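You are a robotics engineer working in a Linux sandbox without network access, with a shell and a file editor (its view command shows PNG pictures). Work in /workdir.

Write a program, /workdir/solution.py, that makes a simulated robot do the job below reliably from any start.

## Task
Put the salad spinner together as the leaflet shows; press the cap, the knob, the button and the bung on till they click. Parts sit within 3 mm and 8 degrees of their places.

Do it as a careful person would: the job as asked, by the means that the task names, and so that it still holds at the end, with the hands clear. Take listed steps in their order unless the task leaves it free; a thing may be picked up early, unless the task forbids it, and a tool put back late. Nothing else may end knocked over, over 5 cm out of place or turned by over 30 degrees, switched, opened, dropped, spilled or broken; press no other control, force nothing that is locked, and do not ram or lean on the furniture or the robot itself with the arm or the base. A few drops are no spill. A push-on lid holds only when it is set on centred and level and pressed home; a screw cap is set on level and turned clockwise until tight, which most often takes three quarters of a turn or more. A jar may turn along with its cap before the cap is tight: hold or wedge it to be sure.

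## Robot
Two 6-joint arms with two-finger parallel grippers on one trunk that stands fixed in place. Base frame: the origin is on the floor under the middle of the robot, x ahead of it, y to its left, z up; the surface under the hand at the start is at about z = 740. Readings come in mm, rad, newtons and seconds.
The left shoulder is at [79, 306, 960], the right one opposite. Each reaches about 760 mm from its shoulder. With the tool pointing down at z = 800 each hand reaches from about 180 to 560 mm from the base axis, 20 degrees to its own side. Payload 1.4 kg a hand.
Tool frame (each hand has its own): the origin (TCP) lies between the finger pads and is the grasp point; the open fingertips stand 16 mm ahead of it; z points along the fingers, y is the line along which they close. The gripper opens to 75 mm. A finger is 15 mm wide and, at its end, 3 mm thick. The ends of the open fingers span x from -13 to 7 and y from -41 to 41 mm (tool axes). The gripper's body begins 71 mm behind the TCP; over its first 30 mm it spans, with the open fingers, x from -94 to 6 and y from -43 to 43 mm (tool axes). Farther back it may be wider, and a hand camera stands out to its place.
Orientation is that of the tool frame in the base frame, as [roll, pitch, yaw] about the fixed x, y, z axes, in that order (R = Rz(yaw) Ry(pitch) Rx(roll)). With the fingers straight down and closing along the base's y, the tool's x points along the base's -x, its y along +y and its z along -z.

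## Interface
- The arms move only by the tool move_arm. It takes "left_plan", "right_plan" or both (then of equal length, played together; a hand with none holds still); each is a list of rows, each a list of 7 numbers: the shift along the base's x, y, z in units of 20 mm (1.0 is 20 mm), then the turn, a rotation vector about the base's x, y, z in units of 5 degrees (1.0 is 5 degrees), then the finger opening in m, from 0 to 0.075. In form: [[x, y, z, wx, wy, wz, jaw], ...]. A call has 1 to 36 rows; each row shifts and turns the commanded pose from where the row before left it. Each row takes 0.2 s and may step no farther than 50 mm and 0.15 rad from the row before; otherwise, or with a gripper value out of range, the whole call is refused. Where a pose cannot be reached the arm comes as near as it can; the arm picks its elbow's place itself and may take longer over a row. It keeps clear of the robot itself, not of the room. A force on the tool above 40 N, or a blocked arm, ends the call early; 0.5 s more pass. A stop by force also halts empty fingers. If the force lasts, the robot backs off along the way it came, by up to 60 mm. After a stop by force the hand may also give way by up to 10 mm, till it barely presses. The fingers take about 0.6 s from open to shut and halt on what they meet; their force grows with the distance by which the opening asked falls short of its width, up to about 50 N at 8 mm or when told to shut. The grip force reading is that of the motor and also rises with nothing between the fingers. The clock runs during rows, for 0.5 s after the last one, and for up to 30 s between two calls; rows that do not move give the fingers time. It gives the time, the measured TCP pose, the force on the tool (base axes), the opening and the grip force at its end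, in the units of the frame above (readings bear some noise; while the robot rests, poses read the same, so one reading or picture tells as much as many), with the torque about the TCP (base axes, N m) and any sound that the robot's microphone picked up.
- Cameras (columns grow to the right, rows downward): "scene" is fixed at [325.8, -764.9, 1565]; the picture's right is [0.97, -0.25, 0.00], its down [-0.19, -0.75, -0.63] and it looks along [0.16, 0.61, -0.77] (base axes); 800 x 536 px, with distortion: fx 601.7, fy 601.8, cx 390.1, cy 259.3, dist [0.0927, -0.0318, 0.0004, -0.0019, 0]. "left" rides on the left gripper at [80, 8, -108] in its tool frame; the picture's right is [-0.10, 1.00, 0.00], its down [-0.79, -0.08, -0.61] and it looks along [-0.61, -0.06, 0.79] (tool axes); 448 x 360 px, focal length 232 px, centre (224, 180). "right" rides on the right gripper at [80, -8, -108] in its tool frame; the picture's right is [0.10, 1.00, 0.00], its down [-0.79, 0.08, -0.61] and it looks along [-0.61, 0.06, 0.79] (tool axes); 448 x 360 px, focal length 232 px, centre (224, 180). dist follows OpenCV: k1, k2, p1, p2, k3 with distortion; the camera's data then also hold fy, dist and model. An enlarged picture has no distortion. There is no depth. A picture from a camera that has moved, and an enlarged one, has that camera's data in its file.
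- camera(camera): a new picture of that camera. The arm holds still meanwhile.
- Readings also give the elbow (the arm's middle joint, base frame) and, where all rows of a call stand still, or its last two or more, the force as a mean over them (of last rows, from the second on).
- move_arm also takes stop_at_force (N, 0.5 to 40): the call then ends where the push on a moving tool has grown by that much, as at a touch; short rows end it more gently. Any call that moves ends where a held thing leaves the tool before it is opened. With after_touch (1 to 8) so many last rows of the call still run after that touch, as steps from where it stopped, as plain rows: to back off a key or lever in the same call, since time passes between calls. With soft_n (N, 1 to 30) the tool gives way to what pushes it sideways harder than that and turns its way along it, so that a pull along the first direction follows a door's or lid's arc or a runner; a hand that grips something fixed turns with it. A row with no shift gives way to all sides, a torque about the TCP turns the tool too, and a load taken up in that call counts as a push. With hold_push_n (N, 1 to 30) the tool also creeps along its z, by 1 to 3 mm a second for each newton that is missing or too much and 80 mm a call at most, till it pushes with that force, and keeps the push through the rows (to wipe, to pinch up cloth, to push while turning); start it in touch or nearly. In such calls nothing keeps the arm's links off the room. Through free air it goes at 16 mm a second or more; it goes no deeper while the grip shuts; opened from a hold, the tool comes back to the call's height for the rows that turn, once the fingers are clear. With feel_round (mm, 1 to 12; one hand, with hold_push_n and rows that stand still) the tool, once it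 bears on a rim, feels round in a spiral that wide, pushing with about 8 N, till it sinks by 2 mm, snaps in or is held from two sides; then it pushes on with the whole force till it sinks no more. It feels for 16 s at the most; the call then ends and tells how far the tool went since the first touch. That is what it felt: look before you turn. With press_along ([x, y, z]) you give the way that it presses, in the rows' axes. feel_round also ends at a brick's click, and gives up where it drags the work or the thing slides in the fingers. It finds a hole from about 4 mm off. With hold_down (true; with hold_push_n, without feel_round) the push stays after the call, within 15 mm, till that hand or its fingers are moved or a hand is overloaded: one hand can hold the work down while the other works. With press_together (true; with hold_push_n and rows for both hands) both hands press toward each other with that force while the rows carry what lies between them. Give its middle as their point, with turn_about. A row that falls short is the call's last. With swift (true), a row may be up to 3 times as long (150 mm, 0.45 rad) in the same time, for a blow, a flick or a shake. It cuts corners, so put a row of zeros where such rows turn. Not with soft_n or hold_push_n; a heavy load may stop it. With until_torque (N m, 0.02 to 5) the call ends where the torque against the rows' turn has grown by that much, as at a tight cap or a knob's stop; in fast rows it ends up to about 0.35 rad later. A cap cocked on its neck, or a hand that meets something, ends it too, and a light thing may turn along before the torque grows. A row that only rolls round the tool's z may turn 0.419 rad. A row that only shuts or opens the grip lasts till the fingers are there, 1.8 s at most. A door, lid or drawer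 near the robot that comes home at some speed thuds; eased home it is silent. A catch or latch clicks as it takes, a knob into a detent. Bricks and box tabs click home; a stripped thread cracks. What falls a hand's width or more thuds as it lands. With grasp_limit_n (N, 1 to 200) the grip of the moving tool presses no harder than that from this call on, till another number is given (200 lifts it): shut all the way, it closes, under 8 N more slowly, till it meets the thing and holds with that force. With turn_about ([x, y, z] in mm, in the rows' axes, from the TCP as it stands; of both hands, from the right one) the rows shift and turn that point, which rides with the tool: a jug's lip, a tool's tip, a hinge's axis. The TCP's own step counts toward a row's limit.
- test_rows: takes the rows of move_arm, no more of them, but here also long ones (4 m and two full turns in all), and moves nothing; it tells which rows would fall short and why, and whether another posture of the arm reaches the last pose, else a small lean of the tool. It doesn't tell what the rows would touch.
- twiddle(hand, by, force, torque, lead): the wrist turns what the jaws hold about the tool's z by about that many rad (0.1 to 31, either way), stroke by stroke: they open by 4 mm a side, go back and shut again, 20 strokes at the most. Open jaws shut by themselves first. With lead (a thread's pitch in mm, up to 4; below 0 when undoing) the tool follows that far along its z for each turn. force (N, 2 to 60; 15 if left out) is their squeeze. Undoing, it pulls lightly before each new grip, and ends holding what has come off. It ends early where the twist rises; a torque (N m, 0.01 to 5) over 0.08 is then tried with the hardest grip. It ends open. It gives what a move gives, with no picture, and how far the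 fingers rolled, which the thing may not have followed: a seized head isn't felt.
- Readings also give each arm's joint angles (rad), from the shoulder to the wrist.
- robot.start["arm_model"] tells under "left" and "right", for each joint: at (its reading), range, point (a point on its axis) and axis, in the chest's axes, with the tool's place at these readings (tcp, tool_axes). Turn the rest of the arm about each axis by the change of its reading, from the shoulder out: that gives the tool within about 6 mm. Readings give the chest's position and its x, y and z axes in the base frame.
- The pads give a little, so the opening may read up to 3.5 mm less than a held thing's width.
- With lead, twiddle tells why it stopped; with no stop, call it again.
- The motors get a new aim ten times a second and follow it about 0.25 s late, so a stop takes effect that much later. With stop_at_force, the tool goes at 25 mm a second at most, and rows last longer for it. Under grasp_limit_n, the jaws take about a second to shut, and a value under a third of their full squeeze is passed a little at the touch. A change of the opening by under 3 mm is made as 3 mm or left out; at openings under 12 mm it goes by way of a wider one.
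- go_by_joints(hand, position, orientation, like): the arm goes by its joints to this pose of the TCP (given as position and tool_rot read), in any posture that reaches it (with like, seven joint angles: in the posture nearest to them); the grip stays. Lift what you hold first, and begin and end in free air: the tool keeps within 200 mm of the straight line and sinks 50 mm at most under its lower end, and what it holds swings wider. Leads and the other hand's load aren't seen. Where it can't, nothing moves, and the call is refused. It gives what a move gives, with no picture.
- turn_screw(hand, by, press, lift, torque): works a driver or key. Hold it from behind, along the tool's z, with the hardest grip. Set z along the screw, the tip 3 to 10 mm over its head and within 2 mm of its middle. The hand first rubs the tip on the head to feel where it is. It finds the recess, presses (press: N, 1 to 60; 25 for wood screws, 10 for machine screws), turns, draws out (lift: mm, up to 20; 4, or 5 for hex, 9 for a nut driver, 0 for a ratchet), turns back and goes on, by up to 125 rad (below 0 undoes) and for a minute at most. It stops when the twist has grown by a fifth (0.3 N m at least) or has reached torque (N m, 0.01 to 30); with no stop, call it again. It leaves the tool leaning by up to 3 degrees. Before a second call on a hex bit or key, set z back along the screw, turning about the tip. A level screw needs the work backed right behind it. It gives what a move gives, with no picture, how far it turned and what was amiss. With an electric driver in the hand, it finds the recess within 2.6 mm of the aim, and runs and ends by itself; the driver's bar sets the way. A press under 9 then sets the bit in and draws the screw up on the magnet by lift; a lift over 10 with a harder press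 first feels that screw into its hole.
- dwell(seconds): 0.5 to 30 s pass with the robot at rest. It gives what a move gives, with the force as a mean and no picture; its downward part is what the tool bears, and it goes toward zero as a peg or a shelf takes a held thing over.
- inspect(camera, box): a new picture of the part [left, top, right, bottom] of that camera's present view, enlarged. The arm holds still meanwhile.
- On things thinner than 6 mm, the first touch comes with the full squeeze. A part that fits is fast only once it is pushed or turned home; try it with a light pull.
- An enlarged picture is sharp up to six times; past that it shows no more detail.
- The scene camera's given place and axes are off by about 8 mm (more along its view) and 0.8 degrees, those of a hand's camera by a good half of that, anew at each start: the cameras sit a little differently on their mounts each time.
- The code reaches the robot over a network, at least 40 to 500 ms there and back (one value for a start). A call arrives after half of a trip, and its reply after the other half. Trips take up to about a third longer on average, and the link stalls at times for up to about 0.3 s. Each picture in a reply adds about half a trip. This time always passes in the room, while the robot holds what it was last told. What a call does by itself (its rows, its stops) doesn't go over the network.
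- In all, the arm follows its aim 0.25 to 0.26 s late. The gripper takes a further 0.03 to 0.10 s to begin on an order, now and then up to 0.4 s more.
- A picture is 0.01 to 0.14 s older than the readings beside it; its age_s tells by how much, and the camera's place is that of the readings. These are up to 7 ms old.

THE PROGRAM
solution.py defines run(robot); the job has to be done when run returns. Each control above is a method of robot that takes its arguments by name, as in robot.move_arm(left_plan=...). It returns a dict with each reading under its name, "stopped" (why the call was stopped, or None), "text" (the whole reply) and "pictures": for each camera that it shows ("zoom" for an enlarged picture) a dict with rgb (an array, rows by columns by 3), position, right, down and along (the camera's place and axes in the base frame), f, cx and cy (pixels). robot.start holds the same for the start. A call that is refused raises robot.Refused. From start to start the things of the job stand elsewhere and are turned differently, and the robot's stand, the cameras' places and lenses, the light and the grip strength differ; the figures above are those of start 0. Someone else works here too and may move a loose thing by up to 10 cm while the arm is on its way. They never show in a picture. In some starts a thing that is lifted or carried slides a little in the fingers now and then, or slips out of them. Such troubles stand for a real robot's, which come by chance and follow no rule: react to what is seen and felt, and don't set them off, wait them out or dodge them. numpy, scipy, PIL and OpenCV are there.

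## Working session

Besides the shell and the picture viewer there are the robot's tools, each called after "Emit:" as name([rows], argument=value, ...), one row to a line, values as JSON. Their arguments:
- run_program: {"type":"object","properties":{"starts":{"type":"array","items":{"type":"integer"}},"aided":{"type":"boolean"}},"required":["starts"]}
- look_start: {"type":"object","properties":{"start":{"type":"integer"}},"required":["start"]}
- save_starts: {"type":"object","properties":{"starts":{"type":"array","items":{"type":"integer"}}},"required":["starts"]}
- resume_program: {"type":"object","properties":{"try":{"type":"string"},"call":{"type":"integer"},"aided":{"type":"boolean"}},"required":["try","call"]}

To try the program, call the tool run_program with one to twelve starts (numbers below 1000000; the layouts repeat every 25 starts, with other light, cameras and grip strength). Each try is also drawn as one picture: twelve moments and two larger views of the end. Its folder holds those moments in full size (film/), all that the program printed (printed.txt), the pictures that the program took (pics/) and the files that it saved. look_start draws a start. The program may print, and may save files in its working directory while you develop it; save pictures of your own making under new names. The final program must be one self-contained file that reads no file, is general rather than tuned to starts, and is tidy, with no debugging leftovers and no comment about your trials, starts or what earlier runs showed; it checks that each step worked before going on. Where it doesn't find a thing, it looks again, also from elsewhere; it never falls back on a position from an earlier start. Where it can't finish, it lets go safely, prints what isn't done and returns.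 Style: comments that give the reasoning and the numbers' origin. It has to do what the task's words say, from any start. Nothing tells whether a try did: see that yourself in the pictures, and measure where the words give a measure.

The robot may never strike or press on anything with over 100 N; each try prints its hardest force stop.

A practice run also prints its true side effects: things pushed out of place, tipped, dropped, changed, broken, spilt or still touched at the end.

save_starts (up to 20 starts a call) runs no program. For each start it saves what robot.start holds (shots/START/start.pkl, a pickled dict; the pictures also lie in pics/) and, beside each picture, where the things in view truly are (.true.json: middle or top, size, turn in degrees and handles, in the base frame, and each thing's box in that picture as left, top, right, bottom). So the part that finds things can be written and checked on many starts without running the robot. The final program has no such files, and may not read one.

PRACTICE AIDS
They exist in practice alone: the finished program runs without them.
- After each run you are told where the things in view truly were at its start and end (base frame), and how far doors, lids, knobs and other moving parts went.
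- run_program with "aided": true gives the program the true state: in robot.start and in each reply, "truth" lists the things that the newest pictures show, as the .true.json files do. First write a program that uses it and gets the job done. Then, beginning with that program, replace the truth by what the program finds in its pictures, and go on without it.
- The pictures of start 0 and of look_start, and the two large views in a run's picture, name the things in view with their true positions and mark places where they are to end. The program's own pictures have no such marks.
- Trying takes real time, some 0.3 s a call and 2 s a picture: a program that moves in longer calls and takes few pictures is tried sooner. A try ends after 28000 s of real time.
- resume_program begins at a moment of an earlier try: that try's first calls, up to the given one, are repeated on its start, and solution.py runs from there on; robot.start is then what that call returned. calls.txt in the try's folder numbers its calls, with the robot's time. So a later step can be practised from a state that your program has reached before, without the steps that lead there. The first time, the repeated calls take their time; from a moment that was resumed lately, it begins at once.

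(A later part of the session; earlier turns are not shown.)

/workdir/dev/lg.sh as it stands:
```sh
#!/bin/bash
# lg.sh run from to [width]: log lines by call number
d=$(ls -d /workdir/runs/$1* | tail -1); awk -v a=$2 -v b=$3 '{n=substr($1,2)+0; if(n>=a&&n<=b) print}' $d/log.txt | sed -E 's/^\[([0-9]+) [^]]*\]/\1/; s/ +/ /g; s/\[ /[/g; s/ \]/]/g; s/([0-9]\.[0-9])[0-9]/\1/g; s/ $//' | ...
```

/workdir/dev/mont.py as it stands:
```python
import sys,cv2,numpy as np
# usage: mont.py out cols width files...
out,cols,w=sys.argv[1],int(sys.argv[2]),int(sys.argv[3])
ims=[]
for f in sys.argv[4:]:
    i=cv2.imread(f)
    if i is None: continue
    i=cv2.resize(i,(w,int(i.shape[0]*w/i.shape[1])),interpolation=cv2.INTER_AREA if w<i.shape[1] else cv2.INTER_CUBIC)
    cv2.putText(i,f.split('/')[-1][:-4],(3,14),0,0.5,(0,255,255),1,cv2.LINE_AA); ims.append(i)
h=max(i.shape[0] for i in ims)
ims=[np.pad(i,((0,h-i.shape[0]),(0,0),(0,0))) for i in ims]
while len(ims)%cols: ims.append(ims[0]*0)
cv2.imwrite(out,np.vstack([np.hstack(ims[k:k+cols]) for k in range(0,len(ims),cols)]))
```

```bash
cd /workdir && cat src/30_belief.py
```

```text
# ======================================================================================
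# What is believed of the cameras, arms and things: one Kalman filter over them all
# ======================================================================================


def spread(shift, turn):
    """Standard deviations of a pose, from mm and degrees (each one figure or three)."""
    return np.r_[np.broadcast_to(shift, 3), np.broadcast_to(turn, 3) * DEG]


class Belief:
    """The joint covariance of the errors of all members."""

    def __init__(self):
        self.cov, self.members = np.zeros((0, 0)), []

    def join(self, member, sigma):
        start = len(self.cov)
        self.cov = np.pad(self.cov, (0, len(sigma)))
        self.members.append(member)
        slot = slice(start, len(self.cov))
        self.cov[slot, slot] = np.diag(np.square(sigma))
        return slot

    def fade(self, slot, keep, sigma):
        """Keeps a share of what is known of these errors, and adds fresh ones."""
        self.cov[slot] *= np.reshape(keep, (-1, 1))
        self.cov[:, slot] *= keep
        self.cov[slot, slot] += np.diag(np.square(sigma))

    def learn(self, J, info, pull):
        """Takes in a measurement of J @ errors, as its information and information @ value."""
        gain = self.cov @ J.T @ inverse(np.eye(len(J)) + info @ J @ self.cov @ J.T)
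        self.cov -= gain @ info @ J @ self.cov
        self.cov = (self.cov + self.cov.T) / 2
        for member in self.members:
            member.correct((gain @ pull)[member.slot])

    def between(self, origin, frame):
        """The frame's pose in origin's, and how that depends on the errors."""
        (A, JA), (B, JB) = origin.frame(), frame.frame()
        return inverse(A) @ B, both(A[:3, :3].T) @ (JB - lever(B[:3, 3] - A[:3, 3]) @ JA)


class Frame:
    """An uncertain pose, relative to a parent or to the room."""

    def __init__(self, belief, local, sigma, parent=None):
        self.belief, self.local, self.parent = belief, local, parent
        self.slot = belief.join(self, sigma)

    @property
    def pose(self):
        return self.parent.pose @ self.local if self.parent else self.local

    def frame(self):
        """The pose in the room, and its small motion for each error in the belief."""
        P, J = self.parent.frame() if self.parent else (np.eye(4), np.zeros((6, len(self.belief.cov))))
        J = lever(P[:3, :3] @ self.local[:3, 3]) @ J
        J[:, self.slot] += both(P[:3, :3])
        return P @ self.local, J

    def correct(self, step):
        self.local = nudged(self.local, step)

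    def attach(self, parent):
        """Lets it ride on another parent from where it is."""
        self.local, J = self.belief.between(parent, self) if parent else self.frame()
        self.parent = parent
        self.belief.cov[self.slot] = J @ self.belief.cov
        self.belief.cov[:, self.slot] = self.belief.cov @ J.T

    def doubt(self, sigma):
        """It may have moved by so much, in its parent's axes."""
        self.belief.fade(self.slot, 1.0, sigma)

    def reset(self, local, sigma, parent=None):
        self.local, self.parent = local, parent
        self.belief.fade(self.slot, 0.0, sigma)


class Thing(Frame):
    def __init__(self, belief, kind, name=None):
        super().__init__(belief, np.eye(4), np.zeros(6))
        self.kind, self.name, self.shape = kind, name or kind, SHAPES.get(kind, BOARD)
        self.known = False  # whether its pose means anything

    @property
    def middle(self):
        return put(self.pose, self.shape.middle)

    def rides_on(self, frame):
        return self is frame or isinstance(self.parent, Thing) and self.parent.rides_on(frame)

    def lose(self):
        """It is no longer where it was thought to be; that place is kept as a hint."""
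        self.attach(None)
        self.known = False

    def loosen(self, share=1.0, alone=False):
        """Allows that it has been nudged, alone or with what it rides on."""
        if isinstance(self.parent, Arm):  # the pads hold it along y, but let it slide and swivel
            self.doubt(share * spread((2, 0.3, 2), (1.5, 6, 1.5)))
        elif self.parent:  # on its guide it has a few tenths of play, and spins
            self.doubt(share * spread((0.5, 0.5, 1), (0.7, 0.7, 7)))
        else:
            self.doubt(share * spread((2.5, 2.5, 0.3), (0.3, 0.3, 4)))
        if self.parent and not alone:
            self.parent.loosen(share)


def stated_pose(picture):
    axes = np.c_[picture["right"], picture["down"], picture["along"]]
    return pose(picture["position"], Rotation.from_matrix(axes).as_matrix())


class Camera(Frame):
    def __init__(self, belief, name, picture, sigma, arm=None):
        self.mount = inverse(arm.read) @ stated_pose(picture) if arm else stated_pose(picture)
        super().__init__(belief, self.mount, sigma, arm)
        self.name, self.f, self.centre = name, picture["f"], np.array([picture["cx"], picture["cy"]])
        self.extent = np.array(picture["rgb"].shape[1::-1])
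        self.distortion = np.array(picture.get("dist", np.zeros(5)), float)


class Arm:
    """An arm's readings, and the model of where its tool truly is.

    The truth differs from the readings by an offset in each joint, a sag that grows with
    the joint's lever arm, gear play, a shift of the arm's base, a shift of the fingers on
    the flange, and a small rest that changes as the arm travels. The sizes below are those
    that the hand cameras show when they look at the same things from many postures."""

    OFFSET, SAG, PLAY, BASE, FLANGE, REST = (slice(0, 6), slice(6, 12), slice(12, 18),
                                             slice(18, 21), slice(21, 24), slice(24, 30))
    BACKLASH = np.array([0.08, 0, 0, 0, 0.12, 0.07]) * DEG
    PLAY_SIGMA = np.array([0.04, 0.02, 0.02, 0.04, 0.06, 0.05]) * DEG
    REST_SIGMA = spread(0.7, 0.13)
    # Friction keeps each joint so far behind its aim, as the readings after small steps show. The
    # first three joints also slip by as much at random, so only half of their lag is made up for.
    LAG, MADE_UP = np.array([1.2, 4.8, 3.3, 11, 8.6, 12]) / 1000, np.array([0.6, 0.6, 0.6, 1, 1, 1])

    def __init__(self, belief, side, start):
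        self.belief, self.side, self.errors = belief, side, np.zeros(30)
        self.slot = belief.join(self, np.r_[
            np.array([0.4, 1, 1.7, 2.5, 1.2, 1.7]) * DEG, np.array([0, 0.6, 1.2, 0.8, 0.8, 0]) * DEG,
            self.PLAY_SIGMA, [9, 6, 6], [1, 0.7, 1], self.REST_SIGMA])
        self.read, self.load, self.lash, self.lag, self.aim = None, None, np.zeros(6), np.zeros(6), np.zeros(6)
        self.take_reading(start)
        self.jaw = 75.0  # the opening asked for
        # The hand cameras sit some 4 mm and 0.4 degrees off their stated mounts.
        self.camera = Camera(belief, side, start["pictures"][side], spread(4.5, 0.4), self)

    def take_reading(self, reply):
        self.width, self.force = reply[self.side + "_width"], np.array(reply[self.side + "_contact_force"])
        self.take_pose(pose(reply[self.side + "_position"],
                            Rotation.from_euler("xyz", reply[self.side + "_tool_rot"]).as_matrix()))

    def take_pose(self, read):
        q = joints_for(self.side, read)
        if self.read is not None:
            self.lash = np.clip(self.lash - (q - self.q), -self.BACKLASH, self.BACKLASH)
            step = step_to(read, self.read)
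            self.forget(self.PLAY, np.maximum(np.abs(q - self.q) - 0.001, 0) / 0.006, self.PLAY_SIGMA)
            self.forget(self.REST, np.full(6, norm(step[:3]) / 200 + norm(step[3:]) / 0.8), self.REST_SIGMA)
        self.read, self.q = read, q
        self.correct(0)

    def aims(self, poses):
        """The poses to ask for, so that the tool reads these: before a joint turns back, its aim
        has to cross the lag to the other side."""
        aims, last, q, extra, before = [], self.read, self.q, np.zeros(6), self.lag
        for T in poses:
            turn = joints_for(self.side, T) - q
            slack = np.where(np.abs(turn) > 0.001, np.sign(turn) * self.LAG - self.lag, 0) * self.MADE_UP
            self.lag, extra = np.clip(self.lag + slack + turn, -self.LAG, self.LAG), extra + slack
            aims += [nudged(end, joint_effects(self.side, at) @ extra) for end, at in ((last, q), (T, q + turn))]
            last, q = T, q + turn
        self.aim = q + before + extra
        return aims

    def review_lag(self):
        """After a short step, where the joints have got to tells as much of their lag as the forecast."""
        self.lag = np.clip((self.lag + self.aim - self.q) / 2, -self.LAG, self.LAG)

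    def forget(self, part, travel, sigma):
        keep = np.exp(-travel)
        self.errors[part] *= keep
        start = self.slot.start
        self.belief.fade(slice(start + part.start, start + part.stop), keep, sigma * np.sqrt(1 - keep ** 2))

    def loosen(self, share=1.0):
        """Allows that the tool is farther off than the model has it, as under a push."""
        self.belief.fade(slice(self.slot.start + self.REST.start, self.slot.stop), 1.0, 3 * share * self.REST_SIGMA)

    def correct(self, step):
        self.errors += step
        self.effects = joint_effects(self.side, self.q)
        # Lever arms of the hand's weight, which acts near the wrist, in units of its reach.
        weight = lever(self.read[:3, :3] @ [-30, 0, -120]) @ self.effects
        self.levers = weight[2] / [1, 400, 400, 120, 60, 1]
        e = self.errors
        self.bias = e[self.OFFSET] + e[self.SAG] * self.levers + e[self.PLAY] + self.lash
        self.pose = nudged(self.truly(self.q), e[self.REST])

    def truly(self, q):
        """The tool's true pose when the joints read q."""
        return pose(self.errors[self.BASE]) @ tool_at(self.side, q + self.bias) @ pose(self.errors[self.FLANGE])

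    def joints(self, T, least_bend=0.0):
        """The joints' readings at a true tool pose, or at a stack of them."""
        T = pose(-self.errors[self.BASE]) @ T @ pose(-self.errors[self.FLANGE])
        return joints_for(self.side, T, least_bend) - self.bias

    def frame(self):
        J = np.zeros((6, len(self.belief.cov)))
        J[:, self.slot] = np.c_[self.effects, self.effects * self.levers, self.effects, np.eye(6, 3),
                                both(self.pose[:3, :3])[:, :3], np.eye(6)]
        return self.pose, J
```

```bash
cd /workdir && dev/lg.sh 032_start127 221 310 150 | grep -v "not visible"
```

```text
221 fit right px1.4 plate m0.1 n186 s1.1 BAD d [-0.8 -0.0 -1.2] [0.3 0.3 -0.5]
221 fit scene px2.4 basket m0.6 n319 s11.9 LOOSEALL(m0.5 s30) d [-7.1 3.6 -0.8] [1.5 -0.6 -5.7]
221 fit scene px2.5 plate m0.5 n170 s5.0 LOOSEALL(m0.4 s1) d [0.4 -3.3 -1.6] [-1.4 0.9 6.9]
221 fit left px1.4 basket m0.2 n22 s0.1 BAD d [0.5 0.1 -0.1] [0.0 -0.0 -1.2]
221 fit left px1.5 plate m0.2 n301 s0.4 BAD d [-0.0 -0.0 0.8] [-0.4 -0.1 1.1]
221 fit right px1.5 plate m0.3 n150 s1.6 BAD d [0.1 -0.7 -0.9] [-0.5 0.1 -3.1]
221 fit scene px2.4 basket m0.6 n18 s1.7 ok d [0.4 1.4 -0.4] [0.6 -0.0 -0.5]
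221 fit scene px2.5 plate m0.6 n209 s0.9 ok d [0.1 -0.1 -0.2] [-0.5 0.2 -1.0]
221 fit left px1.4 basket m0.1 n115 s2.7 BAD d [0.5 0.1 -2.1] [-0.4 -0.0 -0.7]
221 fit left px1.5 plate m0.1 n304 s0.4 BAD d [-0.0 0.0 0.2] [0.2 0.3 -0.7]
221 seen at [-0.0 -0.6 -1.1] slant 1.9 doubt 0.5
221 spent {'test_rows': (20, 12), 'move_arm': (91, 170), 'camera': (52, 39), 'inspect': (58, 55)} cpu 49
221 truth [([409.0, -12.0, 865.0], 2, [824.0, 905.0])] [([407.0, -11.0, 790.0], 0, [740.0, 840.0])]
221 ===== lid right from [457. -334. 761.] t0 lean 35>35 w 5 drop 0.0 cost 3.4/3.4
223 move l 25 [-289.6 433.3 71.8] -> [90.4 561.9 1011.7] F [0.1 2.8 1.4] w 75.0 0.0
225 move r 19 [74.6 -361.4 -137.2] -> [485.8 -382.5 803.9] F [0.7 -0.6 1.2] w 22.8 0.0
228 fit right px1.4 lid m0.6 n833 s5.0 ok d [0.0 2.2 -1.4] [-0.0 0.0 0.2]
228 fit scene px2.2 lid m0.7 n1243 s0.5 ok d [-0.1 0.1 0.5] [-0.0 0.0 -0.0]
229 move r 3 [-2.6 2.2 -21.4] -> [482.7 -378.3 781.8] F [-3.3 0.8 0.9] w 22.8 0.0
230 fit right px1.5 lid m0.6 n821 s1.0 ok d [0.5 -0.3 0.2] [-0.0 -0.1 0.0]
231 move r 3 [1.9 0.7 -5.7] -> [485.8 -379. 776.2] F [1.3 0.3 1.] w 22.8 0.1
232 move r 3 [-1.5 0.9 -4.2] -> [484.4 -378.9 772.5] F [-1.4 -0.3 0.8] w 22.8 0.0
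232 at grasp, off [-0.1 -0.7 -0.3 -0.1 0.2 0.2]
233 move r 2 [0. 0. 0.] -> [486.1 -379.7 772.7] F [-1.3 0.7 2.4] w 4.4 56.7
234 move r 6 [-2.3 0.0 24.0] -> [481.1 -378.7 790.2] F [0.4 0.3 -3.] w 4.4 56.9
235 fit right px1.6 lid m0.6 n753 s3.1 ok d [2.0 0.6 0.2] [0.4 0.4 -2.4]
235 in hand [-1.2 -0.0 1.0 0.8 0.2 2.2]
237 move r 24 [-63.5 319.0 162.6] -> [415.2 -61.6 956.6] F [-0.4 -0.9 -1.] w 4.2 56.5
239 fit scene px0.5 bowl m0.8 n64 s5.7 ok d [2.4 -3.1 0.1] [0.6 0.2 4.8]
240 fit right px1.5 lid m0.6 n746 s0.2 ok d [-0.0 0.1 0.2] [0.2 0.0 -0.1]
241 move r 3 [-0.1 -3. 0.9] -> [415.4 -64.9 953.9] F [2.3 1.8 -1.4] w 4.2 56.6
241 steer 96.5 at [-1.5 -1.3 93.8] slant 0.4 doubt 2.5
243 fit right px1.5 lid m0.6 n748 s0.1 ok d [-0.0 0.0 0.0] [0.0 0.0 -0.0]
243 fit right px0.9 bowl m0.9 n10 s0.4 BAD d [0.8 -0.7 0.6] [-0.1 -0.0 0.0]
243 fit scene px2.5 lid m0.8 n807 s1.2 ok d [-0.8 1.1 0.4] [-0.2 0.1 -0.0]
243 fit scene px2.1 bowl m0.9 n214 s1.1 ok d [0.0 -1.0 0.0] [-0.6 0.1 -1.1]
243 seen at [-2.6 -0.1 94.9] slant 0.1 doubt 0.9
244 move r 9 [1.1 -11.6 -18.6] -> [416.4 -76.7 936.3] F [2.2 2. -1.1] w 4.2 57.6
244 steer 62.8 at [0.8 -7.0 63.1] slant 0.1 doubt 1.7
245 move r 2 [0.6 0.1 -2.7] -> [416.5 -76.8 935.1] F [1.2 1.3 -1.] w 4.2 56.9
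245 steer 62.8 at [1. -6.8 62.1] slant 0.1 doubt 1.7
247 fit right px1.5 lid m0.6 n748 s0.2 ok d [-0. 0.0 0.0] [0.1 0. -0.0]
247 fit scene px2.4 lid m0.8 n1001 s1.1 ok d [0.3 0.1 0.8] [-0.0 0.0 -0.1]
247 fit scene px2.3 plate m0.4 n42 s5.9 BAD d [1.1 -0.5 1.0] [1.2 0.6 5.3]
247 seen at [1.1 -6.8 63.2] slant 0.1 doubt 1.6
249 move l 27 [276.5 -529.6 -18.] -> [366.2 36. 994.4] F [0. 0.3 0.3] w 75.0 0.0
250 fit left px1.0 plate m0.6 n24 s2.0 LOOSEALL(m0.3 s0) d [-4.2 0.9 -2.9] [0.2 0.1 -1.4]
250 fit left px0.4 wheel m0.9 n16 s2.9 ok d [0.9 -2.7 5.4] [-0.6 0.0 0.1]
253 fit right px1.5 lid m0.6 n749 s0.3 ok d [-0.0 0.0 0.1] [0.1 0. -0.0]
253 fit scene px2.4 lid m0.7 n794 s0.2 ok d [-0.1 0.0 0.3] [-0.0 0.0 0.0]
253 fit scene px2.3 plate m0.5 n46 s1.2 ok d [1.1 -1.5 0.2] [1.0 0.1 4.4]
253 fit left px1.4 lid m0.8 n770 s4.5 ok d [1.5 -0.6 -2.8] [-0.1 0.3 -0.0]
253 fit left px1.3 plate m0.7 n23 s0.4 ok d [-0.0 0.3 0.0] [0.2 0.1 -2.0]
253 seen at [2.7 -7.2 63.1] slant 1.5 doubt 0.6
254 move r 3 [-3.2 1.1 -2.5] -> [414.2 -76.2 930.1] F [3.4 2.7 -1.7] w 4.2 57.2
254 steer 61.0 at [1.0 -5.9 59.9] slant 0.3 doubt 0.6
257 fit right px1.5 lid m0.6 n748 s0.2 ok d [-0.0 0.0 0.1] [0.1 -0. 0.]
257 fit right px1.4 plate m0.6 n10 s0.2 BAD d [0.1 -0.3 -0.0] [-0.1 -0.0 -0.0]
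257 fit scene px2.4 lid m0.7 n821 s0.2 ok d [-0.0 0.0 0.3] [0.0 0.0 0.0]
257 fit scene px2.3 plate m0.4 n39 s6.3 BAD d [0.3 0.6 0.2] [0.2 -1.6 20.1]
257 fit left px1.4 lid m0.7 n757 s0.8 ok d [0.4 0.0 -0.3] [-0.0 -0.0 0.]
257 fit left px1.3 plate m0.7 n21 s0.8 LOOSEALL(m0.6 s0) d [-1.7 1.8 0.7] [0.2 -0.3 -3.3]
257 fit right px1.5 lid m0.6 n748 s0.1 ok d [-0.0 0.0 0.0] [0.1 -0. 0.]
257 fit scene px2.4 lid m0.7 n817 s0.1 ok d [-0.0 0.0 0.2] [0. 0.0 0.0]
257 fit scene px2.3 plate m0.2 n25 s0.7 BAD d [1.3 -0.4 0.1] [0.2 -0.0 2.2]
257 fit left px1.4 lid m0.8 n759 s0.4 ok d [0.5 -0.8 -0.5] [-0.0 -0.0 -0.0]
257 fit left px1.3 plate m0.7 n21 s0.1 ok d [-0.1 0.3 0.1] [-0.0 -0. -0.3]
257 seen at [3.3 -7.3 59.6] slant 1.0 doubt 2.7
258 move r 3 [-2.5 -1.8 0.4] -> [411.5 -76.3 929.9] F [1.2 2.8 -0.8] w 4.2 57.0
258 steer 60.5 at [1.0 -7.8 59.0] slant 0.6 doubt 2.7
259 move r 3 [-4.5 -2.2 -1.3] -> [408.7 -77.5 931.] F [0. 0.7 -2.6] w 4.2 57.1
259 steer 60.5 at [-1.7 -9.0 60.1] slant 0.6 doubt 2.9
260 move r 2 [1.6 1.4 -1.2] -> [410.2 -76.4 930.7] F [-2.9 -1.1 -2.3] w 4.2 56.7
260 steer 60.5 at [-0.2 -8.0 59.7] slant 0.6 doubt 2.7
261 move r 3 [2.9 2.6 -1.2] -> [410.6 -74.9 929.] F [0.5 -1.3 -0.4] w 4.2 57.0
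261 steer 58.3 at [0.0 -6.5 57.9] slant 0.5 doubt 2.7
262 move r 2 [-0.3 -0.5 -2.0] -> [410.8 -74.7 927.] F [-0.1 -0.9 0.1] w 4.2 57.2
262 steer 56.3 at [0.2 -6.3 55.9] slant 0.5 doubt 2.7
263 move r 2 [-0.5 -0.5 -2.0] -> [409.1 -75.9 923.8] F [1.6 0.6 -0.9] w 4.2 56.5
263 steer 54.3 at [-1.5 -7.5 52.6] slant 0.6 doubt 2.7
266 fit right px1.5 lid m0.6 n742 s0.2 ok d [0.0 0.0 0.1] [0.2 -0.0 -0.0]
266 fit right px1.4 plate m0.7 n19 s1.5 ok d [-0.9 0.6 -1.4] [-0.0 -0.0 -0.8]
266 fit scene px2.4 lid m0.7 n814 s0.6 ok d [0.0 -0.6 0.0] [-0.0 0.1 -0.0]
266 fit scene px2.3 plate m0.4 n40 s2.2 BAD d [-0.5 -0.2 0.3] [0.7 -0.2 0.1]
266 fit left px1.3 lid m0.7 n742 s0.7 ok d [-0.0 -0.2 -0.5] [-0.1 -0.0 -0.0]
266 fit left px1.3 plate m0.7 n18 s0.6 ok d [0.1 -0.0 0.3] [0.2 -0.0 -2.0]
266 seen at [-0.3 -8.1 54.3] slant 1.1 doubt 0.5
267 move r 10 [0.7 12.2 -15.1] -> [417.2 -57.1 916.8] F [-3.2 -2.6 2.8] w 4.4 57.4
267 steer 53.0 at [4.3 4.7 59.7] slant 2.4 doubt 2.3
268 move r 9 [-0.7 -2.7 -17.6] -> [411.3 -64.3 894.1] F [-0.6 -0.8 -0.6] w 4.2 57.2
268 steer 39.7 at [-2.5 -3.7 34.1] slant 1.3 doubt 2.3
269 move r 10 [0.3 5.5 -22.4] -> [411.6 -61.7 871.1] F [-0.2 -0.5 -0.7] w 4.2 57.0
269 steer 14.1 at [-1.6 -1.5 11.7] slant 0.8 doubt 2.0
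272 fit right px1.5 lid m0.6 n690 s0.9 LOOSE(m0.4 s0) d [0.1 0.3 0.6] [0.8 -0.2 -0.1]
272 fit scene px2.4 lid m0.8 n353 s0.3 ok d [-0.1 -0.3 0.1] [0.0 0.0 0.0]
272 fit left px1.0 lid m0.7 n338 s0.2 ok d [-0.1 -0.1 0.3] [0.0 -0. -0.0]
272 fit right px1.5 lid m0.6 n693 s0.1 ok d [0.0 0.1 -0.0] [0.0 -0.0 -0.0]
272 fit scene px2.4 lid m0.8 n356 s0.0 ok d [-0.0 -0.0 0.0] [-0. 0.0 0.0]
272 fit left px1.0 lid m0.7 n338 s0.0 ok d [-0.0 -0.0 0.0] [0.0 -0.0 -0.]
272 seen at [-1.7 -1.3 13.1] slant 0.4 doubt 1.9
275 fit right px1.5 lid m0.6 n690 s0.0 ok d [0.0 0.0 -0.0] [-0.0 -0.0 -0.0]
275 fit scene px2.4 lid m0.8 n355 s0.0 ok d [-0.0 0. 0.0] [-0.0 0.0 0.]
275 fit left px1.0 lid m0.7 n337 s0.0 ok d [-0.0 -0.0 -0.0] [-0.0 -0.0 -0.]
275 seen at [-1.7 -1.3 13.0] slant 0.4 doubt 1.9
276 move r 3 [2.6 1.9 -2.8] -> [412.4 -61. 866.8] F [-1.8 -2.6 -0.7] w 4.2 56.8
276 steer 10.0 at [-1.1 -0.7 8.2] slant 0.5 doubt 1.8
279 fit right px1.5 lid m0.6 n643 s0.1 ok d [0.0 0.0 -0.1] [-0.0 -0.0 0.]
279 fit scene px2.4 lid m0.8 n305 s1.5 ok d [0.0 -0.4 -0.1] [-0.0 0.0 -0.0]
279 fit left px1.0 lid m0.6 n303 s0.1 ok d [0.1 0.0 -0.0] [-0.0 -0.0 0.0]
279 seen at [-1.2 -0.6 8.8] slant 0.5 doubt 1.8
280 move r 20 [-2.1 -4.0 61.3] -> [414.1 -62.1 927.1] F [-0.5 0.2 -3.8] w 4.2 57.5
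280 steer 70.0 at [-0.2 -1.0 67.5] slant 0.6 doubt 2.0
280 TROUBLE the lid or its place is not to be seen
282 move l 27 [-279.3 529.4 18.4] -> [86.7 561.7 1013.4] F [0.8 2.5 1.5] w 75.0 0.0
284 move r 25 [73.9 -319.4 -133.4] -> [486. -380.2 795.3] F [0. -0.2 -0.8] w 4.2 57.2
286 fit right px1.5 lid m0.6 n752 s0.3 ok d [0.1 -0.0 -0.3] [-0.2 -0.2 0.0]
287 move r 7 [-1.6 1.1 -17.5] -> [484.2 -380.7 778.8] F [-0.2 0.7 -0.2] w 4.2 57.1
288 move r 7 [0.2 -2.2 -6.9] -> [484.7 -380.2 772.7] F [-0.7 -0.3 0.7] w 4.2 56.7
289 move r 2 [0. 0. 0.] -> [486.2 -380.4 773.2] F [-0.6 0.8 1.4] w 14.4 0.0
290 move r 6 [-2.6 0.6 31.9] -> [485.8 -380.4 802.2] F [0.3 0. -1.5] w 14.4 0.0
291 fit right px1.4 lid m0.6 n820 s0.3 ok d [0.0 -0.1 1.1] [-0.0 -0.1 -0.0]
291 ===== lid right from [457. -335. 762.] t0 lean 25>25 w 5 drop 0.0 cost 2.6/2.6
293 move r 9 [26.0 15.9 -2.4] -> [510. -365. 803.7] F [-0.6 -0.4 1.2] w 23.2 0.1
294 fit right px0.5 bowl m0.7 n92 s1.2 ok d [0.0 -0.8 -1.2] [0.4 0.5 -0.4]
294 fit right px0.5 plate m0.1 n55 s0.1 BAD d [0.3 0.0 -0.1] [-0.1 0.1 -0.4]
296 fit right px1.4 lid m0.6 n787 s1.9 ok d [-0.5 0.6 -0.8] [0.1 0.1 -0.0]
296 fit scene px2.2 lid m0.7 n1300 s1.5 ok d [0.2 -0.8 0.4] [-0.0 0.0 -0.2]
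297 move r 3 [-3.7 -4.6 -18.2] -> [505.6 -367.2 785.1] F [-1.7 1.7 1.] w 23.2 0.0
298 fit right px1.5 lid m0.6 n821 s0.8 ok d [-0.1 -0.5 -0.0] [0.1 0.0 0.0]
299 move r 3 [1.0 -0.0 -6.8] -> [507.1 -367.6 778.] F [1. 0.2 1.] w 23.2 0.0
300 move r 3 [-2.5 2.7 -2.9] -> [506.9 -367.7 774.8] F [-3.9 1.2 0.9] w 23.2 0.0
300 at grasp, off [-0.0 0.6 0.4 0.1 -0.2 0.0]
301 move r 2 [0. 0. 0.] -> [506.7 -367.6 774.7] F [0.1 0.1 2.2] w 4.4 56.8
302 move r 6 [0.5 -0.1 24.9] -> [506.5 -367.4 793.8] F [0. -0.3 -3.1] w 4.4 57.8
303 fit right px1.5 lid m0.6 n779 s0.9 ok d [0.5 0.2 -0.7] [0.0 -0.1 -1.2]
303 in hand [-0.8 -0.1 0.6 0.5 -0.1 1.1]
305 move r 24 [-64.3 316.0 161.1] -> [439.2 -53.7 956.] F [3.6 2.5 -1.3] w 4.4 57.1
307 fit scene px0.6 plate m0.7 n41 s3.3 LOOSEALL(m0.5 s0) d [-3.8 -3.7 -0.0] [0.2 -0.5 -1.7]
307 fit scene px0.5 bowl m0.8 n73 s4.7 ok d [3.9 1.3 -0.1] [-0.2 0.1 5.4]
308 fit right px1.5 lid m0.6 n779 s0.0 ok d [-0.0 0.0 -0.0] [0.0 0.0 -0.0]
308 TROUBLE the lid has to be gripped anew
310 move r 24 [68.5 -311.5 -159.9] -> [507.8 -364.1 800.9] F [-0.4 -0.5 0.1] w 4.4 56.8
```

```bash
cd /workdir && dev/lg.sh 032_start127 152 221 150 | grep -v "not visible" | cut -c1-130 | awk 'NR>14' | head -130; ls runs/032_start127/v | sed -n '/^02[0-7].*jpg/p' | tr '\n' ' '
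```

```text
165 move r 7 [-3.1 -2.0 36.1] -> [408.2 -17.8 912.6] F [0.3 -0.2 -2.1] w 10.8 57.3
166 fit right px1.6 plate m0.8 n185 s0.2 ok d [-0.3 -0.3 -0.4] [-0.2 0.0 0.]
166 in hand [1.7 -0.0 -0.2 0.0 0.1 -0.0]
168 move r 2 [5.7 4.8 5.2] -> [410.1 -13.7 919.2] F [2.9 2.1 -0.4] w 10.8 57.4
169 fit right px1.0 bowl m0.9 n29 s0.2 ok d [0.1 0.4 0.5] [0.0 0.0 0.2]
170 fit right px1.6 plate m0.7 n185 s0.0 ok d [0.0 -0.0 0.1] [0.1 -0.0 -0.]
171 move r 3 [-1.9 -3.0 -1.2] -> [409.9 -16.2 917.6] F [2.7 2.2 0.] w 10.8 56.8
171 steer 32.4 at [0.8 -0.9 30.2] slant 0.4 doubt 1.7
173 fit right px1.6 plate m0.8 n185 s0.0 ok d [0.0 0.0 -0.0] [0.0 0.0 0.]
173 fit scene px2.4 basket m0.8 n241 s1.3 ok d [0.0 -0.7 0.3] [-0.4 0.1 -1.3]
173 fit scene px2.6 plate m0.7 n159 s0.5 ok d [-0.5 0.9 -0.2] [-0.0 0.0 0.]
173 seen at [0.4 0.2 30.6] slant 0.7 doubt 0.5
174 move r 9 [-0.6 -0.5 -22.4] -> [408.2 -17.9 899.7] F [-0.8 0.9 0.6] w 10.8 56.9
174 steer 10.6 at [-1.3 -1.5 12.1] slant 0.8 doubt 0.6
175 move r 3 [1.7 1.7 -2.6] -> [408.8 -16.8 896.6] F [-2.5 -2.7 -0.7] w 10.8 57.2
175 steer 9.3 at [-0.5 -1.2 8.9] slant 0.5 doubt 0.6
177 fit right px1.6 plate m0.7 n185 s0.0 ok d [-0.0 -0.0 -0.] [-0.0 -0.0 0.]
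177 fit scene px2.4 basket m0.7 n44 s1.3 LOOSE(m0.4 s0) d [0.0 -0.0 0.2] [-0.3 0.8 -1.2]
177 fit scene px2.6 plate m0.8 n155 s0.8 ok d [-0.2 0.3 0.1] [0.0 -0.0 -0.0]
177 fit right px1.6 plate m0.7 n185 s0.0 ok d [-0.0 -0.0 -0.] [-0.0 -0.0 -0.]
177 fit scene px2.4 basket m0.5 n18 s0.1 ok d [-0.0 -0.1 0.0] [-0.1 0.0 0.1]
177 fit scene px2.6 plate m0.8 n154 s0.1 ok d [-0.0 0.0 0.1] [0.0 -0.0 0.]
177 seen at [-1.5 -1.0 9.3] slant 1.3 doubt 0.6
179 move l 25 [291.5 -435.9 -73.8] -> [376.5 132.1 939.] F [0.3 -0.1 1.1] w 75.0 0.1
180 fit left px0.4 lid m0.6 n123 s0.1 ok d [-0.2 0.2 -0.4] [0.0 0.0 0.]
180 fit left px0.8 basket m0.7 n79 s4.3 ok d [-0.4 -0.0 3.2] [0.6 -0.3 -3.5]
180 fit left px0.8 bowl m0.9 n145 s8.5 LOOSEALL(m0.7 s15) d [-0.9 -2.8 -6.3] [-0.6 0.4 0.6]
180 fit left px0.4 wheel m0.8 n27 s3.3 ok d [0.3 -1.7 4.8] [-0.5 0.1 0.0]
183 fit right px1.6 plate m0.7 n185 s0.0 ok d [0. 0. 0.0] [0. -0. 0.]
183 fit scene px2.6 plate m0.9 n154 s0.2 ok d [0.1 -0.0 -0.0] [0.0 -0.0 -0.]
183 fit left px1.3 basket m0.7 n109 s15.7 ok d [-0.6 0.5 3.3] [1.4 0.3 3.4]
183 fit left px1.4 plate m0.9 n279 s3.6 ok d [-0.5 0.8 -1.2] [-0.6 0.2 0.0]
183 seen at [-0.8 1.7 4.1] slant 1.0 doubt 0.8
184 move r 4 [-3.2 -4.0 4.5] -> [410.1 -19.4 897.4] F [0.9 0.8 -1.5] w 10.8 57.2
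184 steer 7.5 at [-0.1 -1.6 4.8] slant 1.2 doubt 1.0
187 fit right px1.6 plate m0.6 n185 s0.2 ok d [0.0 0.0 0.0] [0.0 -0.0 0.0]
187 fit scene px2.4 basket m0.9 n11 s4.0 BAD d [1.2 -0.6 -0.0] [-0.1 -0.1 -2.4]
187 fit scene px2.6 plate m0.8 n154 s0.3 ok d [-0.2 -0.0 -0.0] [0.0 0.0 0.0]
187 fit left px1.3 basket m0.8 n61 s2.2 LOOSEALL(m0.8 s12) d [0.2 -4.7 0.1] [0.3 0.4 1.2]
187 fit left px1.4 plate m0.9 n278 s2.4 ok d [-0.2 1.9 -1.0] [-0.3 0.2 0.0]
187 fit right px1.6 plate m0.6 n185 s0.2 ok d [0.0 0.0 0.0] [0.0 -0.0 0.]
187 fit scene px2.6 plate m0.8 n154 s0.0 ok d [-0.0 -0.0 -0.0] [0.0 0.0 0.0]
187 fit left px1.3 basket m0.9 n56 s0.2 ok d [0.2 -0.2 -0.2] [0.1 0.0 0.2]
187 fit left px1.4 plate m0.9 n277 s0.1 ok d [-0.0 0.1 -0.] [-0.1 0.0 -0.0]
187 seen at [-1.6 3.9 5.1] slant 1.8 doubt 1.0
188 move r 4 [2.3 -6.9 0.9] -> [412.9 -26. 899.8] F [2.5 1.9 -1.5] w 10.8 57.0
188 steer 7.0 at [0.3 -1.5 7.1] slant 0.4 doubt 1.1
189 move r 2 [0.9 0.3 -1.6] -> [412.1 -25.5 899.1] F [2. 0.7 -0.4] w 10.8 57.0
189 steer 7.0 at [-0.2 -1.3 6.4] slant 0.2 doubt 1.1
190 move r 2 [0.2 1.2 0.2] -> [412.3 -24.9 899.6] F [-2.6 -1. -2.] w 10.8 56.7
190 steer 7.0 at [-0.1 -0.6 6.9] slant 0.1 doubt 1.1
191 move r 3 [3.4 2.8 -1.9] -> [413.8 -23.1 899.] F [0.3 -0.4 0.3] w 10.8 56.5
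191 steer 5.0 at [1.7 1.2 6.4] slant 0.3 doubt 1.2
192 move r 3 [-1.0 -1.0 0.9] -> [413.2 -24.4 898.] F [1.3 0.8 -0.4] w 10.8 56.7
192 steer 4.8 at [0.8 0.0 5.3] slant 0.2 doubt 1.1
193 move r 2 [-0.7 -0.1 -1.9] -> [411.9 -23.9 896.2] F [2.9 1.5 -0.3] w 10.8 57.3
193 steer 3.4 at [-0.2 0.1 3.6] slant 0.2 doubt 1.1
194 move r 3 [-0.0 -0.4 -4.3] -> [413.3 -25.8 893.7] F [0.6 2. 5.7] w 10.8 57.0
194 steer 1.7 at [1.4 -1.5 1.1] slant 0.8 doubt 1.1
197 fit right px1.6 plate m0.7 n184 s0.1 ok d [0.1 0.1 -0.2] [-0.2 0.0 0.0]
197 fit scene px2.4 basket m0.6 n335 s6.5 LOOSEALL(m0.4 s3) d [-1.7 5.9 -1.0] [-0.4 -0.7 -4.1]
197 fit scene px2.6 plate m0.9 n166 s1.8 ok d [1.0 -0.6 0.7] [0.2 -0.2 -0.0]
197 fit left px1.3 basket m0.6 n336 s12.1 LOOSEALL(m0.3 s12) d [2.7 -1.8 9.6] [0.0 -0.4 0.3]
197 fit left px1.4 plate m0.8 n56 s11.9 ok d [-1.2 0.9 -5.6] [0.0 0.0 -0.1]
197 fit right px1.2 basket m0.2 n203 s1.6 BAD d [-0.2 1.0 0.7] [-0. -0.0 -0.2]
197 fit right px1.6 plate m0.7 n156 s0.2 ok d [-0.0 0.0 0.0] [-0.1 0.1 -0.0]
197 fit scene px2.4 basket m0.5 n344 s5.7 ok d [-1.6 1.8 0.2] [0.0 0.0 -2.0]
197 fit scene px2.6 plate m0.9 n148 s0.4 ok d [0.0 -0. 0.1] [0.1 -0.0 -0.]
197 fit left px1.4 basket m0.6 n337 s0.4 ok d [0.1 -0.0 0.1] [0.1 0.0 1.6]
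197 fit left px1.4 plate m0.9 n54 s0.7 ok d [-0.3 0.2 -0.0] [-0. -0.0 -0.0]
197 seen at [5.2 -7.8 -6.5] slant 0.0 doubt 2.4
197 ENTRY FAILED
198 move r 4 [-0.0 -1.4 4.7] -> [415.9 -23.9 898.6] F [-2.2 -1.3 -1.] w 10.8 57.1
201 fit right px1.2 basket m0.6 n71 s6.7 LOOSEALL(m0.3 s1) d [-7.8 -0.1 -0.3] [-0.7 -0.6 -1.4]
201 fit right px1.6 plate m0.7 n184 s0.4 ok d [-0.0 -0.1 0.0] [-0.2 0.0 0.0]
201 fit scene px2.4 basket m0.7 n347 s4.6 LOOSE(m0.5 s6) d [1.2 -2.5 -0.9] [-1.4 0.7 -1.9]
201 fit scene px2.6 plate m0.8 n186 s11.1 LOOSE(m0.2 s10) d [-3.7 1.9 -3.3] [1.2 -0.7 0.]
201 fit left px1.4 basket m0.6 n341 s11.5 LOOSEALL(m0.2 s0) d [6.1 4.1 4.0] [2.0 0.5 4.0]
201 fit left px1.4 plate m0.8 n39 s4.8 LOOSE(m0.6 s9) d [-4.9 -1.7 2.0] [-2.4 0.9 0.0]
201 fit right px1.2 basket m0.1 n201 s0.4 BAD d [0.1 -0.2 -0.6] [-0.2 -0.0 0.7]
201 fit right px1.7 plate m0.5 n191 s6.6 ok d [2.3 1.5 0.8] [1.2 -0.8 -0.3]
201 fit scene px2.4 basket m0.3 n268 s10.6 BAD d [2.1 -2.7 -0.2] [-0.1 -0.1 -2.3]
201 fit scene px2.6 plate m0.8 n148 s0.7 ok d [-0.0 0.1 0.4] [0.2 -0.1 -0.1]
201 fit left px1.4 basket m0.6 n341 s0.3 ok d [-0.0 0.2 0.1] [0.2 -0.1 2.8]
201 fit left px1.4 plate m0.8 n39 s0.4 ok d [-0.1 0.0 0.] [-0.2 0.1 -0.0]
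201 seen at [2.4 -5.6 -5.5] slant 0.7 doubt 1.5
204 fit right px1.2 basket m0.6 n198 s4.0 LOOSEALL(m0.1 s1) d [1.8 -6.5 0.6] [0.3 0. 0.2]
204 fit right px1.7 plate m0.7 n77 s3.0 LOOSE(m0.3 s1) d [2.6 1.6 -0.9] [0.2 -0.0 0.]
204 fit scene px2.4 basket m0.7 n301 s14.6 LOOSEALL(m0.3 s1) d [-8.9 0.9 -1.5] [-2.0 -0.3 3.1]
204 fit scene px2.6 plate m0.7 n168 s8.8 LOOSE(m0.3 s7) d [1.7 -4.0 0.7] [1.6 -2.0 -0.1]
204 fit left px1.4 basket m0.6 n300 s7.5 LOOSEALL(m0.2 s0) d [7.0 2.6 1.1] [1.8 -0.0 2.7]
204 fit left px1.4 plate m0.9 n37 s3.7 LOOSE(m0.6 s10) d [-4.3 -2.0 0.4] [-2.7 2.5 0.1]
204 fit right px1.2 basket m0.2 n202 s8.5 BAD d [0.2 -4.1 0.9] [-1.0 -0.4 1.2]
204 fit right px1.7 plate m0.6 n176 s3.4 ok d [1.7 1.3 -0.7] [1.1 -0.4 -0.5]
204 fit scene px2.4 basket m0.3 n269 s8.6 BAD d [1.8 -2.5 -0.5] [0.1 0.2 -4.6]
204 fit scene px2.6 plate m0.8 n140 s1.6 ok d [0.4 0.3 0.6] [0.2 -0.3 -0.3]
204 fit left px1.4 basket m0.6 n343 s0.4 ok d [0.0 0.3 0.1] [0.2 -0.0 1.2]
204 fit left px1.5 plate m0.9 n36 s0.3 ok d [-0.0 -0.0 -0.] [-0.1 0.1 -0.0]
204 seen at [3.5 -5.3 -5.6] slant 0.7 doubt 1.6
205 move r 8 [-2.8 4.7 15.5] -> [411.3 -19.4 910.1] F [0.8 0.4 -1.4] w 10.8 56.3
205 steer 7.5 at [-1.2 -1.5 5.8] slant 0.9 doubt 1.0
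208 fit right px1.7 plate m0.7 n184 s1.2 ok d [0.3 0.3 -0.2] [0.0 0.0 -0.0]
208 fit scene px2.4 basket m0.2 n32 s0.1 BAD d [0.0 -0.2 -0.0] [0.0 -0.0 0.2]
208 fit scene px2.6 plate m0.8 n172 s3.9 ok d [0.3 -1.1 -0.0] [0.0 -0.0 -0.2]
208 fit left px1.4 basket m0.6 n143 s10.8 LOOSE(m0.2 s0) d [0.1 0.1 2.6] [1.6 0.8 1.4]
208 fit left px1.5 plate m0.9 n284 s6.8 ok d [0.4 -0.5 -1.3] [-0.7 -0. 0.0]
208 fit right px1.6 plate m0.7 n185 s1.0 ok d [0.2 0.2 -0.1] [0.0 0.0 -0.0]
208 fit scene px2.6 plate m0.7 n173 s0.4 ok d [-0.0 -0.1 0.1] [0.0 -0.0 -0.1]
208 fit left px1.4 basket m0.6 n88 s1.2 ok d [-0.2 -0.2 0.3] [0.1 0.0 1.8]
208 fit left px1.5 plate m0.9 n284 s0.7 ok d [0.0 -0.1 -0.2] [-0.2 0.0 0.5]
208 seen at [-1.2 -0.9 2.3] slant 1.4 doubt 0.7
209 move r 3 [0.8 0.1 4.7] -> [412.6 -19.3 914.9] F [0.2 0. -2.8] w 10.8 57.4
209 steer 7.0 at [-1.2 0.7 7.1] slant 0.3 doubt 0.8
210 move r 2 [1.6 -0.9 -1.9] -> [413.9 -20.6 914.8] F [-1.8 0.1 -2.1] w 10.8 56.8
210 steer 7.0 at [0.0 -0.5 7.0] slant 0.3 doubt 0.8
211 move r 3 [2.3 1.9 -2.8] -> [413.6 -21.5 911.6] F [2. 1.5 -1.5] w 10.8 57.3
211 steer 5.1 at [-0.3 -1.3 3.9] slant 0.3 doubt 0.9
212 move r 2 [0.0 2.7 -1.6] -> [413.6 -19.7 911.] F [-3.1 -1.9 -1.1] w 10.8 57.1
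212 steer 2.0 at [0.4 -0.3 3.4] slant 0.2 doubt 0.9
213 move r 2 [-1.1 -0.3 -3.0] -> [414.2 -18.9 909.5] F [-0.2 -0.8 0.5] w 10.8 57.0
213 steer 1.5 at [1.2 0.5 2.0] slant 0.1 doubt 0.9
214 move r 3 [-0.7 -0.2 1.2] -> [413.5 -19.5 909.] F [1.4 0.9 -1.1] w 10.8 56.7
214 steer 0.8 at [0.4 -0.0 1.5] slant 0.1 doubt 0.9
215 move r 2 [-0.4 0.0 -0.7] -> [413.4 -19.5 909.] F [0.8 0.8 -0.5] w 10.8 56.8
215 steer 0.8 at [0.3 -0.1 1.5] slant 0.1 doubt 0.9
216 move r 2 [-0.3 0.0 -0.7] -> [412. -19.7 907.1] F [2.1 0.7 -0.1] w 10.8 57.2
216 steer 0.8 at [-1.2 -0.4 -0.2] slant 0.3 doubt 0.9
217 move r 2 [0. 0. 0.] -> [412.4 -18.8 906.] F [2. 1.1 0.3] w 19.8 0.0
218 move r 6 [-1.0 -3.8 31.5] -> [414.3 -18.8 937.7] F [1.3 0.7 -1.1] w 19.8 0.2
221 fit right px1.4 plate m0.1 n186 s1.1 BAD d [-0.8 -0.0 -1.2] [0.3 0.3 -0.5]
0200s.jpg 0201l.jpg 0202r.jpg 0203s.jpg 0204l.jpg 0206r.jpg 0207s.jpg 0208l.jpg 0219r.jpg 0220s.jpg 0221l.jpg 0227r.jpg 0228s.jpg 0230r.jpg 0235r.jpg 0238r.jpg 0239s.jpg 0240r.jpg 0242r.jpg 0243s.jpg 0246r.jpg 0247s.jpg 0250l.jpg 0251r.jpg 0252s.jpg 0253l.jpg 0255r.jpg 0256s.jpg 0257l.jpg 0264r.jpg 0265s.jpg 0266l.jpg 0270r.jpg 0271s.jpg 0272l.jpg 0273r.jpg 0274s.jpg 0275l.jpg 0277r.jpg 0278s.jpg 0279l.jpg 
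```

```bash
cd /workdir && v=runs/032_start127/v; python3 dev/mont.py tmp/m.png 3 600 $v/0127l.jpg $v/0130l.jpg $v/0134l.jpg $v/0129s.jpg $v/0183l.jpg $v/0197l.jpg $v/0219r.jpg $v/0220s.jpg $v/0221l.jpg
```

```text
(no output)
```

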